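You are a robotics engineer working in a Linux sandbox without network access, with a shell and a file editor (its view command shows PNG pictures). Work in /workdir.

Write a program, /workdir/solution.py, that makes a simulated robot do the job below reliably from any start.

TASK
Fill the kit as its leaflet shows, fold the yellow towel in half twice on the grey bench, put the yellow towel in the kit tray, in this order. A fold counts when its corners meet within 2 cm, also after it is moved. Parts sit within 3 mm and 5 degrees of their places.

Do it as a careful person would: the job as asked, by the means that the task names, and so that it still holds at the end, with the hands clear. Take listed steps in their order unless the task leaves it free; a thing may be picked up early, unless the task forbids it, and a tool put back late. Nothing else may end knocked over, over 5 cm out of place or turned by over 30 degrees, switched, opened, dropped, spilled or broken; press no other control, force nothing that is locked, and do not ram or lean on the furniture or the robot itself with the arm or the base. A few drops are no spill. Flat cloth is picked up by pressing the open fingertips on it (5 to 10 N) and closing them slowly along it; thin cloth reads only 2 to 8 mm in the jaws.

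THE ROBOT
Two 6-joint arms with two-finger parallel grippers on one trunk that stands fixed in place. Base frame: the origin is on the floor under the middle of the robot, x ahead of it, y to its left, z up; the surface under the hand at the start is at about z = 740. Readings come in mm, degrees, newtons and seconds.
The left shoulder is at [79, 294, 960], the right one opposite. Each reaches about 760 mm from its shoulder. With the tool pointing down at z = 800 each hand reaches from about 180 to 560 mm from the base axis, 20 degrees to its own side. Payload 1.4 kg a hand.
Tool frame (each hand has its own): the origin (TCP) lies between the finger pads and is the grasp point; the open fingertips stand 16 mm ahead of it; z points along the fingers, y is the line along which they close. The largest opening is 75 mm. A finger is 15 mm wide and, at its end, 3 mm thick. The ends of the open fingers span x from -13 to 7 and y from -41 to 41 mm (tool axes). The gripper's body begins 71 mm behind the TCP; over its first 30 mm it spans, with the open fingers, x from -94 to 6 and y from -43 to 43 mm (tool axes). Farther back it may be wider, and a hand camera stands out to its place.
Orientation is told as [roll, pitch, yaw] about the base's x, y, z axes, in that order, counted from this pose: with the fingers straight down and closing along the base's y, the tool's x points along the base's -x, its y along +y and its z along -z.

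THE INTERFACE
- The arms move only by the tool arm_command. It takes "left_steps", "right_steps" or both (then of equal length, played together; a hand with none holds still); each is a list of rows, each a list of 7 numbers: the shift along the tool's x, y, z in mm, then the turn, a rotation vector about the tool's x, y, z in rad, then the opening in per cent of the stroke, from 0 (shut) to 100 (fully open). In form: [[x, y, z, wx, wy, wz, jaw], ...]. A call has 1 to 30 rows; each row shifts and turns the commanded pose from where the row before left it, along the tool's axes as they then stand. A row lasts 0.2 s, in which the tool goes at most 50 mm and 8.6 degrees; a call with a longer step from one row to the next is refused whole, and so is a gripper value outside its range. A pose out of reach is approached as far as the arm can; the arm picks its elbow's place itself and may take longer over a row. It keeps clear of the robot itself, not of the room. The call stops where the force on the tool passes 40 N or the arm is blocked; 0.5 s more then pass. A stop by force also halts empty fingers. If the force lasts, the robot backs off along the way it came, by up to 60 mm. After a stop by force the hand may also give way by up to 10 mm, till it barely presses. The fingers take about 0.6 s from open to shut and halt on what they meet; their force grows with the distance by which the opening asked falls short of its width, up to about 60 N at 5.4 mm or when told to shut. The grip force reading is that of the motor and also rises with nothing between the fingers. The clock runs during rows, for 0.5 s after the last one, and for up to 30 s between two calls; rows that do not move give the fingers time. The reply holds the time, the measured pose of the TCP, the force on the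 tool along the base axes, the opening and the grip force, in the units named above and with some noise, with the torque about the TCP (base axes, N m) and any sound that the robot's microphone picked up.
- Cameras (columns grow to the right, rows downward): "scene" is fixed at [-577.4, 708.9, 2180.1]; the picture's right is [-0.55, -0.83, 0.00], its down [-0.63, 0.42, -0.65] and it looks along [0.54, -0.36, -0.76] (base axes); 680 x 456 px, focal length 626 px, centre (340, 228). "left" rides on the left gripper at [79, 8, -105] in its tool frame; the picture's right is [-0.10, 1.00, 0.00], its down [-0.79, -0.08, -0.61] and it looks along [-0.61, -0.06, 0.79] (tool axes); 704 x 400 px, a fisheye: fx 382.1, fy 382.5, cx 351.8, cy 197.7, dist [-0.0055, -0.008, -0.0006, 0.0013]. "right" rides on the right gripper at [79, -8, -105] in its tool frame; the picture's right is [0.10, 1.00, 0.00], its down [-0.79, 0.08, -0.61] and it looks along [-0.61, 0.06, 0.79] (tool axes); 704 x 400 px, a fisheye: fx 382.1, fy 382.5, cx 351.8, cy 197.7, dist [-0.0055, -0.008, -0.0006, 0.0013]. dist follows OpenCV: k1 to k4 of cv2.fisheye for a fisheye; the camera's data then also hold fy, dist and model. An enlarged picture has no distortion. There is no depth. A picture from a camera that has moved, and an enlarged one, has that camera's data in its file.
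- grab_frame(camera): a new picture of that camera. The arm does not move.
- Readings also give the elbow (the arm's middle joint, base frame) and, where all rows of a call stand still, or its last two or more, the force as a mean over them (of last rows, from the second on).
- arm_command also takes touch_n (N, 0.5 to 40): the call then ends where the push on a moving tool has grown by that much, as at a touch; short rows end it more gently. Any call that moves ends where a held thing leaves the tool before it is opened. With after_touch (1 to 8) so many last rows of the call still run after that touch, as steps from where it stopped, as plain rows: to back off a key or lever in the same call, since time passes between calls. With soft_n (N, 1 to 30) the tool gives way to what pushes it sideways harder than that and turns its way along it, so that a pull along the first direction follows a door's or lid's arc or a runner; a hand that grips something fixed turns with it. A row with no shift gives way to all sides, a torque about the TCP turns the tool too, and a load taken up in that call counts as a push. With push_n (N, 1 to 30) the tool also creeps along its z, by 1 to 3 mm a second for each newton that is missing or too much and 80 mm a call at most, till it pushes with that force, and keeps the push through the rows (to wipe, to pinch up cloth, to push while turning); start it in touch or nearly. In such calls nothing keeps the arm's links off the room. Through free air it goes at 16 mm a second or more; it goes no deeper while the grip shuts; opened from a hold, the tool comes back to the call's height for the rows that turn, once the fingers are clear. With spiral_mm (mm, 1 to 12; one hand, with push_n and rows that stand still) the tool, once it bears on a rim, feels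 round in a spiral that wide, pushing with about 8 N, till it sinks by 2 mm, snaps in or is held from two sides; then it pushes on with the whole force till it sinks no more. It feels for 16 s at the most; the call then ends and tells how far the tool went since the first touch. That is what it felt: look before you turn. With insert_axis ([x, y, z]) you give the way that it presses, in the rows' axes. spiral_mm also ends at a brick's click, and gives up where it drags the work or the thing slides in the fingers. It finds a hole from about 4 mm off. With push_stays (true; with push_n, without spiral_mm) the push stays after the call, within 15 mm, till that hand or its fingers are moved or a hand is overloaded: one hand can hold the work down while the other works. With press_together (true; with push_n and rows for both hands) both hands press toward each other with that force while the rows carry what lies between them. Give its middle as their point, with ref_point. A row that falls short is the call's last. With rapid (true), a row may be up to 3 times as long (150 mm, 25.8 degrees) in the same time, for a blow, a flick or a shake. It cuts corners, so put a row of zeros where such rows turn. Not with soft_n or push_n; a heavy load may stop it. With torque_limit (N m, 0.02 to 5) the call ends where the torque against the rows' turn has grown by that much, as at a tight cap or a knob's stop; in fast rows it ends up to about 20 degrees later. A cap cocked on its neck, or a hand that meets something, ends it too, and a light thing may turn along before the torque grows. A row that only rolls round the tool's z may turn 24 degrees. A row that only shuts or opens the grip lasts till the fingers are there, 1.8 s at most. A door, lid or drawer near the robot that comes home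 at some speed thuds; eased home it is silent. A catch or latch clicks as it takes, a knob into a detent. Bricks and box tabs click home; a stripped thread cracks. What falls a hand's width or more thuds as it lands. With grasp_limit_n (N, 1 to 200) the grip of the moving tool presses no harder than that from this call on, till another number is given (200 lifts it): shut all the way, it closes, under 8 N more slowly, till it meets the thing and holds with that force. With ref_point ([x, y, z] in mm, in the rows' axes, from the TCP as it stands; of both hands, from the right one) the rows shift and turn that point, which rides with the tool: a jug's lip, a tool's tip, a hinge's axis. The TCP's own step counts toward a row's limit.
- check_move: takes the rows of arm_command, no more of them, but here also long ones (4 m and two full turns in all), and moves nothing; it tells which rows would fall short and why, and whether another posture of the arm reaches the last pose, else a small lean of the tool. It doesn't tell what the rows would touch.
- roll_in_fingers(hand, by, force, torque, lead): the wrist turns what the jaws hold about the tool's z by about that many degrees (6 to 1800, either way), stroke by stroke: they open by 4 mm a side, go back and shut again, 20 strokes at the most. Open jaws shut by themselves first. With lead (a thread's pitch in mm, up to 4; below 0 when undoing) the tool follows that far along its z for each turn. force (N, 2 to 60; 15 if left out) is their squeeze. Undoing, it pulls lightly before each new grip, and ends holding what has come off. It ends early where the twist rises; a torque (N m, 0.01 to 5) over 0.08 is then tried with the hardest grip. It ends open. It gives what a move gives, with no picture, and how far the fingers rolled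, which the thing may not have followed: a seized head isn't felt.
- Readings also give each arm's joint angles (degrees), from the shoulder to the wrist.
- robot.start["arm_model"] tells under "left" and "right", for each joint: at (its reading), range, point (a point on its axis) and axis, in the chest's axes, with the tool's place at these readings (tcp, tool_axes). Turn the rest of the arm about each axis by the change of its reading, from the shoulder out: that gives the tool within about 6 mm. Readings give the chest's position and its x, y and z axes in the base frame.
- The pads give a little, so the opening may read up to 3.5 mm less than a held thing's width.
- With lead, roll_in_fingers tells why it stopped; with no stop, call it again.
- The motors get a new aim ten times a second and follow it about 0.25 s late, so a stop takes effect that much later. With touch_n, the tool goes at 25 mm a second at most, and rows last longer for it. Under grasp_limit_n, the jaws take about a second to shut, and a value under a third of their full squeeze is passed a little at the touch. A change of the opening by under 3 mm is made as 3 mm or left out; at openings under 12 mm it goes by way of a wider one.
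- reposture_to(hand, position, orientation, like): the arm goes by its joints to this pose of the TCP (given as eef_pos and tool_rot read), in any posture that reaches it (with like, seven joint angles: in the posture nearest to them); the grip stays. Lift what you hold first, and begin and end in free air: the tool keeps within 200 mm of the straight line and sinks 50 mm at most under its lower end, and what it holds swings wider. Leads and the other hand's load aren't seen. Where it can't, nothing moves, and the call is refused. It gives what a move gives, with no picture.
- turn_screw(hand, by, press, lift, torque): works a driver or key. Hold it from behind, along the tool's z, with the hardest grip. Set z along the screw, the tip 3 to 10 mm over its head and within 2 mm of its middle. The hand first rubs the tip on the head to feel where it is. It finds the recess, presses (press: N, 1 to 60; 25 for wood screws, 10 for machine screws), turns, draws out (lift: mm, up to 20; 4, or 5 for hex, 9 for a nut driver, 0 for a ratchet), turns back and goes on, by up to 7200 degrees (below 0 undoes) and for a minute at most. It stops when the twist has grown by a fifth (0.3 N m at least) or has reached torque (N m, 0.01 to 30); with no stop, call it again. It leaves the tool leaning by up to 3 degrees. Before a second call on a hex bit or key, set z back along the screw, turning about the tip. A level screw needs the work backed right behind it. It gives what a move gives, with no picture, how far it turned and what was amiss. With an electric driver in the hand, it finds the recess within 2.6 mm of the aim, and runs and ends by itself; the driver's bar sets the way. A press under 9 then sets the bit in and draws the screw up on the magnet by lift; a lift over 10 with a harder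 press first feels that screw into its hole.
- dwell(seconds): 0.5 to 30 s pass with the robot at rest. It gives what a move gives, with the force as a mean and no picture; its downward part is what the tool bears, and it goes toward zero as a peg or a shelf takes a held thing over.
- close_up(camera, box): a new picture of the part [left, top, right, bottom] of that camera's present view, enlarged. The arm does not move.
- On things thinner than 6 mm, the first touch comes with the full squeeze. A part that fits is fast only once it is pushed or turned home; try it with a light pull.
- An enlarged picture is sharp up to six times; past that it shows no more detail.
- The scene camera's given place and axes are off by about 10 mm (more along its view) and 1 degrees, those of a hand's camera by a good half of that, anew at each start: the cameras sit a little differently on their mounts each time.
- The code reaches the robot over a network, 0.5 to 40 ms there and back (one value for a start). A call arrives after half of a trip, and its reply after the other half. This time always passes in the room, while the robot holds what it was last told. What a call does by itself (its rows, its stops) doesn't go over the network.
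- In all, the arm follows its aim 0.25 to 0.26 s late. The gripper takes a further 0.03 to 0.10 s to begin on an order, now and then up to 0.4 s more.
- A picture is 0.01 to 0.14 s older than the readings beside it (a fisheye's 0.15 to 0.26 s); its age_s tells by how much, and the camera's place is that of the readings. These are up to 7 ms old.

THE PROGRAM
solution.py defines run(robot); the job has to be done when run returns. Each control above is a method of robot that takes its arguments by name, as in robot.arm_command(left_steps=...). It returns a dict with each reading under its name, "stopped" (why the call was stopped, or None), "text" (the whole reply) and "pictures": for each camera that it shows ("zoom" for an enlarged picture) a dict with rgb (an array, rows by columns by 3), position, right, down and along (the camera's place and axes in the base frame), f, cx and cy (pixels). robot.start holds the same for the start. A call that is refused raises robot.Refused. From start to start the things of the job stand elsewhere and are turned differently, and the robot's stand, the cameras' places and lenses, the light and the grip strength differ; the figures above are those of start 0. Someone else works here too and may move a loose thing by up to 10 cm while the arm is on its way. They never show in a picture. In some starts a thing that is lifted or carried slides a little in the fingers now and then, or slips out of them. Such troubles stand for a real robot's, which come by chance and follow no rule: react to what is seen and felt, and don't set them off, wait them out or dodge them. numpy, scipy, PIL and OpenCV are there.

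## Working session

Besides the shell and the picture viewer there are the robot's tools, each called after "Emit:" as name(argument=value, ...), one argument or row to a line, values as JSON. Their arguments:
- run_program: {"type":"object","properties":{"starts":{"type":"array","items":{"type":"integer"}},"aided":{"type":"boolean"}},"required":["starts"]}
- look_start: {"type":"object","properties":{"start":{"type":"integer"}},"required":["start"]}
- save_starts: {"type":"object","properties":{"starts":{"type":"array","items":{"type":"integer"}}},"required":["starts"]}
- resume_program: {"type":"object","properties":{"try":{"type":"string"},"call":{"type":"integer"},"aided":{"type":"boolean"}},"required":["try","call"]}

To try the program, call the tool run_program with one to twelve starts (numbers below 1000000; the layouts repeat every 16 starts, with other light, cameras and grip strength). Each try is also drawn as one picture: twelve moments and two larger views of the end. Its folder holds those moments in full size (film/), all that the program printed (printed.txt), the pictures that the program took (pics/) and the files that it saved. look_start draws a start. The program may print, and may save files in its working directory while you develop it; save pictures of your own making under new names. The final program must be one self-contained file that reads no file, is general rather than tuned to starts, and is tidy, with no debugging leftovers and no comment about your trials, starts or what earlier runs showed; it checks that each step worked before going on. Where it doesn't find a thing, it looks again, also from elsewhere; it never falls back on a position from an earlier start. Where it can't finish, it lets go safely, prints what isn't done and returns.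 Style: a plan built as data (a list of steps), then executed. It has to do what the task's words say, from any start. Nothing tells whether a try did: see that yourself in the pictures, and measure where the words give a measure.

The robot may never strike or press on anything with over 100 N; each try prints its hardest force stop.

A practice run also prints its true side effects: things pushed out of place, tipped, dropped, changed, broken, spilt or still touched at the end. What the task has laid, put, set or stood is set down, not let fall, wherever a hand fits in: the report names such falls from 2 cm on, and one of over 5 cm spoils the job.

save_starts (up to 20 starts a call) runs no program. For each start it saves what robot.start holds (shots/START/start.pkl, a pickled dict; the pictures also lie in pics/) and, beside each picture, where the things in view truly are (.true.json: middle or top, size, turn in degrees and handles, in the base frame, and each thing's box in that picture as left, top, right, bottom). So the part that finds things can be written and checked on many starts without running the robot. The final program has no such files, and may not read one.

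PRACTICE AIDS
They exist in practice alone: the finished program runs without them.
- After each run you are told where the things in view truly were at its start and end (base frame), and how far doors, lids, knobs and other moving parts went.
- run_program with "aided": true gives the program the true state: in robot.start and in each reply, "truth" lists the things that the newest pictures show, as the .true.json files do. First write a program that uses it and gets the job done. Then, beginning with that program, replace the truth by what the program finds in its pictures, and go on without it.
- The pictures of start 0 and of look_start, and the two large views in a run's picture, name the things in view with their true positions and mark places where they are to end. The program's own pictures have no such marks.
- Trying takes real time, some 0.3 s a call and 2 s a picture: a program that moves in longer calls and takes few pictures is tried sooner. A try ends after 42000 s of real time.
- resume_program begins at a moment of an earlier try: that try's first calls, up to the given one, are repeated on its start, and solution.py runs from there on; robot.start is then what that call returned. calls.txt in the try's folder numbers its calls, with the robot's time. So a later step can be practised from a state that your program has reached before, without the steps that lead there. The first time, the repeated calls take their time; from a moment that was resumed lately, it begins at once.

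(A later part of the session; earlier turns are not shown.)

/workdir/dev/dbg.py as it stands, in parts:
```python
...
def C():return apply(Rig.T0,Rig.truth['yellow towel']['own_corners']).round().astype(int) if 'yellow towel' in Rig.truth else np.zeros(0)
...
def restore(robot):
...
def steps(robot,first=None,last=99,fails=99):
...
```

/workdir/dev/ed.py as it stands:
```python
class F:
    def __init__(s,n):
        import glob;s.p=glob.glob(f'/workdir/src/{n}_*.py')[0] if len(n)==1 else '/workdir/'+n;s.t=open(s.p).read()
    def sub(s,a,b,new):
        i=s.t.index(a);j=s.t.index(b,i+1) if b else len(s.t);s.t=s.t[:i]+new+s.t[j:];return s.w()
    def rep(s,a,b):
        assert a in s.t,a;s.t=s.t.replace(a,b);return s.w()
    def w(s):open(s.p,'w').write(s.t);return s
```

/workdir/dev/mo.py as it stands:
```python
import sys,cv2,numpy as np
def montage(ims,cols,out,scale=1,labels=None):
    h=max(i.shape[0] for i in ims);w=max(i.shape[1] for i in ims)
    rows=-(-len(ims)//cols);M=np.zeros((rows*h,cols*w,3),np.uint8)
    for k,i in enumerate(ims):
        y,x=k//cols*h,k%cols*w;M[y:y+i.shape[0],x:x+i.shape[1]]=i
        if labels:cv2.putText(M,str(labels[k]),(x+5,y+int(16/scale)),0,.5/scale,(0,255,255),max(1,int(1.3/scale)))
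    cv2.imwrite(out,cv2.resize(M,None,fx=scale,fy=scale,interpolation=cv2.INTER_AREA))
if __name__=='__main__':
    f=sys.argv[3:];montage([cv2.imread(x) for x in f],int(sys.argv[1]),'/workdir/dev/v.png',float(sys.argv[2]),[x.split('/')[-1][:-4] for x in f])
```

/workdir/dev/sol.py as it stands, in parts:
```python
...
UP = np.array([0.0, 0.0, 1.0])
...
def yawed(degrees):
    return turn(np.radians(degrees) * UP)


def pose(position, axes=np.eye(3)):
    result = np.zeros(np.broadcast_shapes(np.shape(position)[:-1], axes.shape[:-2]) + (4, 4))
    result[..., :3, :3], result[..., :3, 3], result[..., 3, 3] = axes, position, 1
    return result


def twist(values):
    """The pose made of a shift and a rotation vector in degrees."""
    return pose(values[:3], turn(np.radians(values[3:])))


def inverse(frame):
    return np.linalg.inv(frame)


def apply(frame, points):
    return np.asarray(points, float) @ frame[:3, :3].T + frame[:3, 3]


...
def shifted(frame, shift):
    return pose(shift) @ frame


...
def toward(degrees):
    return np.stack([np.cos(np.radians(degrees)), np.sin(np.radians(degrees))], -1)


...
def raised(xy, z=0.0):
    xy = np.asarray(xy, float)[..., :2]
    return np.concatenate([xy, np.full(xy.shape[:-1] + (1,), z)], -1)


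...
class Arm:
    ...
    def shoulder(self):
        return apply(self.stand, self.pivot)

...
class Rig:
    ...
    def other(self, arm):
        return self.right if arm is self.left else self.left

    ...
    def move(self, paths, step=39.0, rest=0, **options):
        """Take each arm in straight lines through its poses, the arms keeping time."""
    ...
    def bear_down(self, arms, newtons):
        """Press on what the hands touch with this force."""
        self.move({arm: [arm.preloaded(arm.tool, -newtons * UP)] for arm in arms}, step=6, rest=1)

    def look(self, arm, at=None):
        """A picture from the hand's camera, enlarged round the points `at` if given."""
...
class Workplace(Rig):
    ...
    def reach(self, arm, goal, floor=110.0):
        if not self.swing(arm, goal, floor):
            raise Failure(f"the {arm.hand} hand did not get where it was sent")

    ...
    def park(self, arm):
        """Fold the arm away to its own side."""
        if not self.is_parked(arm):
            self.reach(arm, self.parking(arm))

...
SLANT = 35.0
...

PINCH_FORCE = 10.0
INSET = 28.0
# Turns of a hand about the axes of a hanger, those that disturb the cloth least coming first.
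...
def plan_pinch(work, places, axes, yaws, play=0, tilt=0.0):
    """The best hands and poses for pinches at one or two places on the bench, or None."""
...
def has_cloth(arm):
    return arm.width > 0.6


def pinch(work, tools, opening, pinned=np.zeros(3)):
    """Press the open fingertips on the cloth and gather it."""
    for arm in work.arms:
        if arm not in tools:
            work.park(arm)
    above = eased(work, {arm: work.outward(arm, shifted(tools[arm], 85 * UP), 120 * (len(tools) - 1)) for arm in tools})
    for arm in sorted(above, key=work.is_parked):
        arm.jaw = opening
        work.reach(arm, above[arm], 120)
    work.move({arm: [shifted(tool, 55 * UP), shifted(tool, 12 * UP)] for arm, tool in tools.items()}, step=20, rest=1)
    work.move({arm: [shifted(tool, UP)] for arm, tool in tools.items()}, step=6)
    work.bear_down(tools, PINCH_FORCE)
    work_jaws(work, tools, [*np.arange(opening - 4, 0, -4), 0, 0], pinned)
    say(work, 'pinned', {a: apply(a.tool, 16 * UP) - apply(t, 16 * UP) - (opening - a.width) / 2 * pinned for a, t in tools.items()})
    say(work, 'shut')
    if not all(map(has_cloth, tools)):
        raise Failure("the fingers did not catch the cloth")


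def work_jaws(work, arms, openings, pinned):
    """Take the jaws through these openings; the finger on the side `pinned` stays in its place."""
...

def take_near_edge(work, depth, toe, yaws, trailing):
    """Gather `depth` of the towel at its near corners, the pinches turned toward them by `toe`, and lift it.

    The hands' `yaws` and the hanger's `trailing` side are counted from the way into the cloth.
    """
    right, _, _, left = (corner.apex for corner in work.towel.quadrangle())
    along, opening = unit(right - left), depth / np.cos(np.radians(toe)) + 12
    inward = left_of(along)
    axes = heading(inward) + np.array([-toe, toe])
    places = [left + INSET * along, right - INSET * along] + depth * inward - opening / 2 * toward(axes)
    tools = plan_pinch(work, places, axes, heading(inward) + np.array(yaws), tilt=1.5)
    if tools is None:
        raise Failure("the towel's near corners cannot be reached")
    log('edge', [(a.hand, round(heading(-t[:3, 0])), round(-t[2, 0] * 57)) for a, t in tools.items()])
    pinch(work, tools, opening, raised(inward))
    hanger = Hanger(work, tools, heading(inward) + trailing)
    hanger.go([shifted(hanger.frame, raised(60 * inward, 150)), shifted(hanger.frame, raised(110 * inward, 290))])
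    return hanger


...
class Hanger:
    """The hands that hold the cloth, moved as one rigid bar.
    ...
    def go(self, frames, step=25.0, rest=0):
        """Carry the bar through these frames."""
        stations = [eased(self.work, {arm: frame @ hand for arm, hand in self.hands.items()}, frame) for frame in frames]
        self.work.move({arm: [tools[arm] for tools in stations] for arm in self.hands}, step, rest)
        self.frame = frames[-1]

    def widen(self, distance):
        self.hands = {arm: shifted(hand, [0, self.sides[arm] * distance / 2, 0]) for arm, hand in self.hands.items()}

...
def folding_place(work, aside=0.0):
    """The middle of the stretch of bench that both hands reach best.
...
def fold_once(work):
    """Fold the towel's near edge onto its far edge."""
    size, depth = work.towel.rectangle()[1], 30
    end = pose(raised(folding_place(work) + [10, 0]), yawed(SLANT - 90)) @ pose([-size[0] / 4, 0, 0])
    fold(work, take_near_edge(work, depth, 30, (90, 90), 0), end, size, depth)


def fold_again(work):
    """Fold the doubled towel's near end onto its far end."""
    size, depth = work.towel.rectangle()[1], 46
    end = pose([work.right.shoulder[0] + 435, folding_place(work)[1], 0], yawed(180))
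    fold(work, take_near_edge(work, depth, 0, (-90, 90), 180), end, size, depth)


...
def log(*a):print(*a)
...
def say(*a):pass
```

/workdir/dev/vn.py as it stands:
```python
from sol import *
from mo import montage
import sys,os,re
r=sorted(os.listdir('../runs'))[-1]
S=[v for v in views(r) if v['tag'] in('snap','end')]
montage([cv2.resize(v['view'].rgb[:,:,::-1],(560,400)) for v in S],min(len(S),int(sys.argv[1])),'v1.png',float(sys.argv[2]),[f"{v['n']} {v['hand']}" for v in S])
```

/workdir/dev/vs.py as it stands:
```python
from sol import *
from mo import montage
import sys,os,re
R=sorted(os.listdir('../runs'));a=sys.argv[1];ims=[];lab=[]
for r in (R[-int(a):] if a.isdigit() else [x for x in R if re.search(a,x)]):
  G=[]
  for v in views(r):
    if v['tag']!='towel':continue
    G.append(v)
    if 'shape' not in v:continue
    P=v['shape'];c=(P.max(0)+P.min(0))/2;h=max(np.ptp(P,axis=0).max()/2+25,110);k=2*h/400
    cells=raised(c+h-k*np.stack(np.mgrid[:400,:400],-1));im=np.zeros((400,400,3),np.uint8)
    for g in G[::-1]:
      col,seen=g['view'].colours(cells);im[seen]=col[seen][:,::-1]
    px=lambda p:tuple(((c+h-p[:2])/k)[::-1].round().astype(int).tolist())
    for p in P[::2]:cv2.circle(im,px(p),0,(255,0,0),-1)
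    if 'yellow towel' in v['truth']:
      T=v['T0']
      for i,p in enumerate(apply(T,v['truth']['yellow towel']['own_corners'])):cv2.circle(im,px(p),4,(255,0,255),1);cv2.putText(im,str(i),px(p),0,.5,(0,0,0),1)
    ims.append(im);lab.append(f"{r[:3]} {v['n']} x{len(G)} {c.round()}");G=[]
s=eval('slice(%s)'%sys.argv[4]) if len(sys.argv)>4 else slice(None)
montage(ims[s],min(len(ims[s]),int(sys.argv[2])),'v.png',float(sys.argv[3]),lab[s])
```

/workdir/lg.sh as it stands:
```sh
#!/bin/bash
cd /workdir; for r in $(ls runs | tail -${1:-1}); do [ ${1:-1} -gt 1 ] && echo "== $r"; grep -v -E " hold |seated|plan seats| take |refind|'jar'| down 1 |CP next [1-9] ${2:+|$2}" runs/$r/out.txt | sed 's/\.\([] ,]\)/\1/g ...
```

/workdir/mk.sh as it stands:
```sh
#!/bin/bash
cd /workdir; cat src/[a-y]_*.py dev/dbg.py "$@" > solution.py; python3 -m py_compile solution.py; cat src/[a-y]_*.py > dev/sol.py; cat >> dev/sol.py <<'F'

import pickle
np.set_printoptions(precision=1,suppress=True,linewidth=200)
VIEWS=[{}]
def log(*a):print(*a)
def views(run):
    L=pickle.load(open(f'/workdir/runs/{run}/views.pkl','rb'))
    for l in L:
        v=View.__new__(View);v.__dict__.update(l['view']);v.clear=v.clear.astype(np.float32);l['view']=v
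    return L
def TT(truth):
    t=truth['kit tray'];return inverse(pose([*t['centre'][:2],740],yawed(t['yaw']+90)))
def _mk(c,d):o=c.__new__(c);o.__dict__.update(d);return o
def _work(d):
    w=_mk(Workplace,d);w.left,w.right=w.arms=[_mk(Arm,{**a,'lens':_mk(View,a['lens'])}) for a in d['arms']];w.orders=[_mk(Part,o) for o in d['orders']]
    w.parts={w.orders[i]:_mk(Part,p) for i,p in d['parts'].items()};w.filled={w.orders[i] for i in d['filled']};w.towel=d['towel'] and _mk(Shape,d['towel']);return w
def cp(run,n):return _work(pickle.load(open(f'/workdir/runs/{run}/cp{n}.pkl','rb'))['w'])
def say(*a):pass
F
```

```bash
cd /workdir/dev; python3 - <<'E'
from ed import F
h=F('h')
h.rep("def pinch(work, tools, opening, pinned=np.zeros(3)):","def pinch(work, tools, opening, layers=1, pinned=np.zeros(3)):")
h.rep("""    work.bear_down(tools, PINCH_FORCE)
    work_jaws(work, tools, [*np.arange(opening - 4, 0, -4), 0, 0], pinned)""","""    force, shut = PINCHES[layers]
    work.bear_down(tools, force)
    work_jaws(work, tools, [*np.arange(shut, opening - 3, 4)[::-1], shut], pinned)""")
h.rep("PINCH_FORCE = 10.0\n","# For so many layers of cloth: the force with which the fingertips press on them, and the opening that holds them.\nPINCHES = {1: (10, 0.5), 2: (12, 2.5), 4: (14, 3.5)}\n")
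h.rep("return arm.width > 0.6","return arm.width > arm.jaw + 0.5")
h.rep("def take_near_edge(work, depth,","def take_near_edge(work, layers, depth,")
h.rep("pinch(work, tools, opening, raised(inward))","pinch(work, tools, opening, layers, raised(inward))")
i=F('i')
i.rep("take_near_edge(work, depth, 30","take_near_edge(work, 1, depth, 30")
i.rep("take_near_edge(work, depth, 0","take_near_edge(work, 2, depth, 0")
i.rep("end = pose([work.right.shoulder[0] + 435, folding_place(work)[1], 0], yawed(180))","end = pose([work.right.shoulder[0] + 435, folding_place(work)[1] + 20, 0], yawed(180 + SLANT))")
E
cd ..; cat > dev/m8.py <<'E'
def R(w,t,end):log(t,*[round(apply(a.tool,[0,0,16])[2]) for a in w.arms],str(apply(inverse(end),C()).round().astype(int).tolist()).replace(', ',','))
def snap(w,a,r=55):
    w.tag='end';w.look(a,apply(a.tool,np.array(list(itertools.product((-r,r),(-r,r),(16,))))+[15,0,0]))
def pd(self,end,depth):
    w=self.work
    if depth>40:snap(w,w.left)
    self.go([end @ twist([depth + 8, 0, 36, 0, -20, 0]), end @ twist([depth, 0, 21, 0, -27, 0])], 10, 1);R(w,'down',end)
    if depth>40:snap(w,w.left)
    work_jaws(w, self.hands, [10, 22, 36, 50, 50], end[:3, 0]);R(w,'open',end)
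    snap(w,w.left)
    self.go([end @ twist([depth - 25, 0, 70, 0, -25, 0])], 15)
    self.widen(90)
    self.go([end @ pose([depth, 0, 120])])
Hanger.put_down=pd
_p=pinch
def pinch(w,t,*a):_p(w,t,*a);snap(w,list(t)[0])
@guarded
def run(robot):steps(robot,fails=1,first=10,last=15)
E
./mk.sh dev/m8.py; sed -i "s/in('snap','end')/in(sys.argv[3:] or ('snap','end'))/" dev/vn.py
```

```text
(no output)
```

Emit:
resume_program(
  try="071_start7",
  call=459,
  aided=true,
)

```text
start 7: the program ran to its end; ended at 1250 s after 55 calls; force stops 0; side effects: none; picture: runs/080_start7/film.png
truly, at the start (base frame, mm): red plum stamp middle [451.0, -370.0, 760.0], turned 154.0 degrees; blue wave stamp middle [568.0, -199.0, 760.0], turned -55.0 degrees; green pine stamp middle [654.0, -255.0, 760.0], turned 27.0 degrees; purple iris stamp middle [410.0, -156.0, 760.0], turned -72.0 degrees; red ink jar middle [733.0, -232.0, 760.0], turned -146.0 degrees; blue ink jar middle [547.0, -281.0, 760.0], turned 126.0 degrees; green ink jar middle [435.0, -262.0, 760.0], turned 105.0 degrees; yellow towel middle [435.0, 380.0, 759.0], its own corners [[459.0, 392.0, 741.0], [424.0, 289.0, 741.0], [448.0, 324.0, 782.0], [360.0, 477.0, 741.0]], 24% lying open; grey bench top [635.0, 180.0, 740.0], turned 90.0 degrees; kit tray top [549.0, -5.0, 745.0], turned 90.0 degrees; kit tray middle [495.0, -5.0, 753.0], turned -90.0 degrees
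truly, at the end (base frame, mm): red plum stamp middle [363.0, -226.0, 765.0], turned -90.0 degrees; blue wave stamp middle [362.0, -278.0, 765.0], turned -90.0 degrees; green pine stamp middle [362.0, -330.0, 765.0], turned -90.0 degrees; purple iris stamp middle [361.0, -383.0, 765.0], turned -90.0 degrees; red ink jar middle [414.0, -241.0, 765.0], turned -147.0 degrees; blue ink jar middle [413.0, -304.0, 765.0], turned 170.0 degrees; green ink jar middle [412.0, -369.0, 765.0], turned 29.0 degrees; yellow towel middle [461.0, 57.0, 747.0], its own corners [[470.0, 170.0, 741.0], [448.0, 139.0, 769.0], [473.0, 164.0, 743.0], [490.0, 147.0, 745.0]], 27% lying open; grey bench top [635.0, 180.0, 740.0], turned 90.0 degrees; kit tray top [552.0, -305.0, 745.0], turned 90.0 degrees; kit tray middle [498.0, -305.0, 753.0], turned -90.0 degrees
```

```bash
cd /workdir && ./lg.sh 1 'pinned' && cd dev && python3 vs.py 1 4 0.9 1,9 2>/dev/null; python3 vn.py 3 0.7 end 2>/dev/null
```

```text
463: shape 1.01 [-19 82] 4 [331 313] 8 [319 300 323 315] ['95/2', '109/-2', '94/2', '97/2'] [[132,249,10],[152,-62,2],[-169,-83,13],[-181,224,22]]
464: CP next 11 spread_towel t 1108.2 12
464: edge ['left', 63, 0, 'right', 123, 0]
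472: shut 2.1, 2 2.1, 0 [[125,249,10],[145,-61,2],[-146,-61,27],[-165,212,23]]
475: hung 1.9, 324 2.1, 322 [[72,255,27],[-186,79,19],[-175,80,334],[31,267,341]]
476: 94, 98 1.9, 94 2.1, 93 [[94,212,1],[-162,37,1],[-92,-36,117],[121,128,113]]
478: lying end [-10.7 8.2 -2.9] 4943 0.26 0.11 [-169.6 48 0]
479: down 17 17 [[-2,155,1],[10,-157,1],[23,-131,39],[24,137,38]]
480: open 15 14 [[-2,155,1],[8,-156,1],[10,-151,24],[12,146,26]]
483: rel [[2, 155, 1], [12, -156, 1], [14, -151, 24], [16, 146, 26]]
484: CP next 12 fold_once t 1166.3 154
487: shape 0.5 [8 59] 34 [314 164] 6 [319 165 311 159] ['89/4', '87/4', '90/4', '94/4'] [[95,212,1],[-163,38,1],[-157,39,24],[95,195,26]]
488: CP next 13 check_fold t 1180.5 166
488: edge ['left', -59, 33, 'right', 123, 15]
495: shut 3.4, 4 4.2, 2 [[81,210,1],[-133,46,2],[-128,41,41],[80,194,24]]
498: hung 3.4, 294 4.0, 290 [41,190,14] [[25,-18,10],[-17,-22,275],[-12,-28,314]] SPREAD 315
499: 110, 98 3.4, 98 4.0, 93 [[-26,169,1],[-125,65,93],[-119,59,132],[-7,140,23]]
501: lying end [-37.9 -19 1.5] 7485 0.67 0.04 [-22.1 173.5 0]
503: down 24 19 [[-1,-84,1],[46,-70,19],[28,-63,52],[-1,-53,18]]
505: open 20 15 [[-3,-85,1],[33,-73,29],[-1,-79,8],[-5,-55,3]]
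508: rel [[1, -85, 1], [38, -73, 29], [3, -79, 3], [-1, -55, 5]]
509: CP next 14 fold_again t 1232.2 333
513: shape 0.27 [-35 60] 37 [156 183] 16 [149 175 155 171] ['95/3', '83/3', '114/-3', '90/4'] [-25,175,1] [[3,-6,2],[20,-23,4],[-22,-31,28]] SPREAD 49
513: FAIL check the second fold the towel's corners do not meet
514: CP next 10 check_fold t 1249.5 348
514: real time 348
```

View /workdir/dev/v1.png

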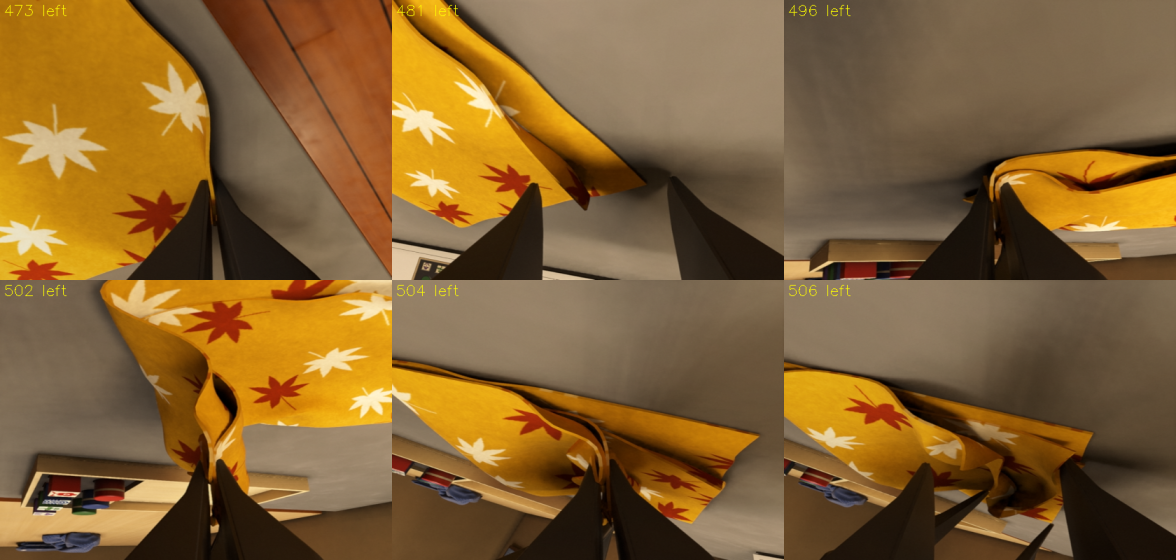

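```bash
cd /workdir; cat > dev/m9.py <<'E'
def snap(w,a,r=55):
    w.tag='end';w.look(a,apply(a.tool,np.array(list(itertools.product((-r,r),(-r,r),(16,))))+[15,0,0]))
def smooth(w,corner,axis,back=62,tilt=-2,F=4,op=72):
    p=corner+back*toward(axis);t=plan_pinch(w,[p],[axis],[(axis-90,axis+90)],0,tilt)
    if t is None:return log('no')
    (a,T),=t.items();w.park(w.other(a));a.jaw=0;w.reach(a,shifted(T,50*UP),70)
    w.move({a:[shifted(T,10*UP),shifted(T,2*UP)]},step=10);w.bear_down([a],F);say(w,'on')
    work_jaws(w,[a],[*np.arange(8,op+1,8),op],raised(toward(axis)));say(w,'open');snap(w,a)
    w.move({a:[shifted(a.tool,40*UP)]},step=10,rest=2);say(w,'off');snap(w,a,75)
E
cat dev/m9.py > dev/m8.py; cat >> dev/m8.py <<'E'
@guarded
def run(robot):
    w,k=restore(robot);c=C()[:,:2]
    smooth(w,c[3],-41);smooth(w,c[2],49);smooth(w,c[0],-131)
E
./mk.sh dev/m8.py
```

```text
(no output)
```

Emit:
resume_program(
  try="071_start7",
  call=459,
  aided=true,
)

```text
start 7: the program ran to its end; ended at 1131 s after 21 calls; force stops 0; side effects: kit towel is still touched; picture: runs/081_start7/film.png
truly, at the start (base frame, mm): red plum stamp middle [451.0, -370.0, 760.0], turned 154.0 degrees; blue wave stamp middle [568.0, -199.0, 760.0], turned -55.0 degrees; green pine stamp middle [654.0, -255.0, 760.0], turned 27.0 degrees; purple iris stamp middle [410.0, -156.0, 760.0], turned -72.0 degrees; red ink jar middle [733.0, -232.0, 760.0], turned -146.0 degrees; blue ink jar middle [547.0, -281.0, 760.0], turned 126.0 degrees; green ink jar middle [435.0, -262.0, 760.0], turned 105.0 degrees; yellow towel middle [435.0, 380.0, 759.0], its own corners [[459.0, 392.0, 741.0], [424.0, 289.0, 741.0], [448.0, 324.0, 782.0], [360.0, 477.0,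 741.0]], 24% lying open; grey bench top [635.0, 180.0, 740.0], turned 90.0 degrees; kit tray top [549.0, -5.0, 745.0], turned 90.0 degrees; kit tray middle [495.0, -5.0, 753.0], turned -90.0 degrees
truly, at the end (base frame, mm): red plum stamp middle [363.0, -226.0, 765.0], turned -90.0 degrees; blue wave stamp middle [362.0, -278.0, 765.0], turned -90.0 degrees; green pine stamp middle [362.0, -330.0, 765.0], turned -90.0 degrees; purple iris stamp middle [361.0, -383.0, 765.0], turned -90.0 degrees; red ink jar middle [414.0, -241.0, 765.0], turned -147.0 degrees; blue ink jar middle [413.0, -304.0, 765.0], turned 170.0 degrees; green ink jar middle [412.0, -369.0, 765.0], turned 29.0 degrees; yellow towel middle [473.0, 75.0, 743.0], its own corners [[582.0, 244.0, 745.0], [647.0, -64.0, 741.0], [325.0, -87.0, 751.0], [310.0, 219.0, 757.0]], 93% lying open; grey bench top [635.0, 180.0, 740.0], turned 90.0 degrees; kit tray top [552.0, -305.0, 745.0], turned 90.0 degrees; kit leaflet middle [834.0, 150.0, 873.0], turned -84.0 degrees; kit tray middle [498.0, -305.0, 753.0], turned -90.0 degrees
```

```bash
cd /workdir && ./lg.sh 1 'pinned' && cd dev; python3 vn.py 4 0.7 end 2>/dev/null
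```

```text
462: on 0.0, 2 22.3, 198 [[132,249,10],[152,-62,2],[-169,-83,13],[-181,224,22]]
463: open 71.6, 3 22.3, 198 [[132,249,10],[152,-62,2],[-169,-83,13],[-186,225,0]]
465: off 71.8, 43 22.3, 198 [[132,249,10],[152,-62,2],[-169,-83,13],[-184,224,17]]
469: on 0.0, 1 22.3, 198 [[132,249,10],[152,-62,2],[-169,-83,13],[-184,224,17]]
470: open 72.0, 3 22.3, 198 [[132,249,10],[152,-62,2],[-167,-79,12],[-184,224,17]]
472: off 72.0, 41 22.3, 198 [[132,249,10],[152,-62,2],[-169,-80,11],[-184,224,17]]
476: on 0.0, 2 22.3, 198 [[132,249,10],[152,-62,2],[-169,-80,11],[-184,224,17]]
477: open 72.0, 0 22.3, 198 [[119,243,2],[152,-62,2],[-170,-82,11],[-185,224,17]]
479: off 72.0, 5 22.3, 198 [[87,249,5],[152,-59,1],[-170,-82,11],[-185,224,17]]
480: real time 80
```

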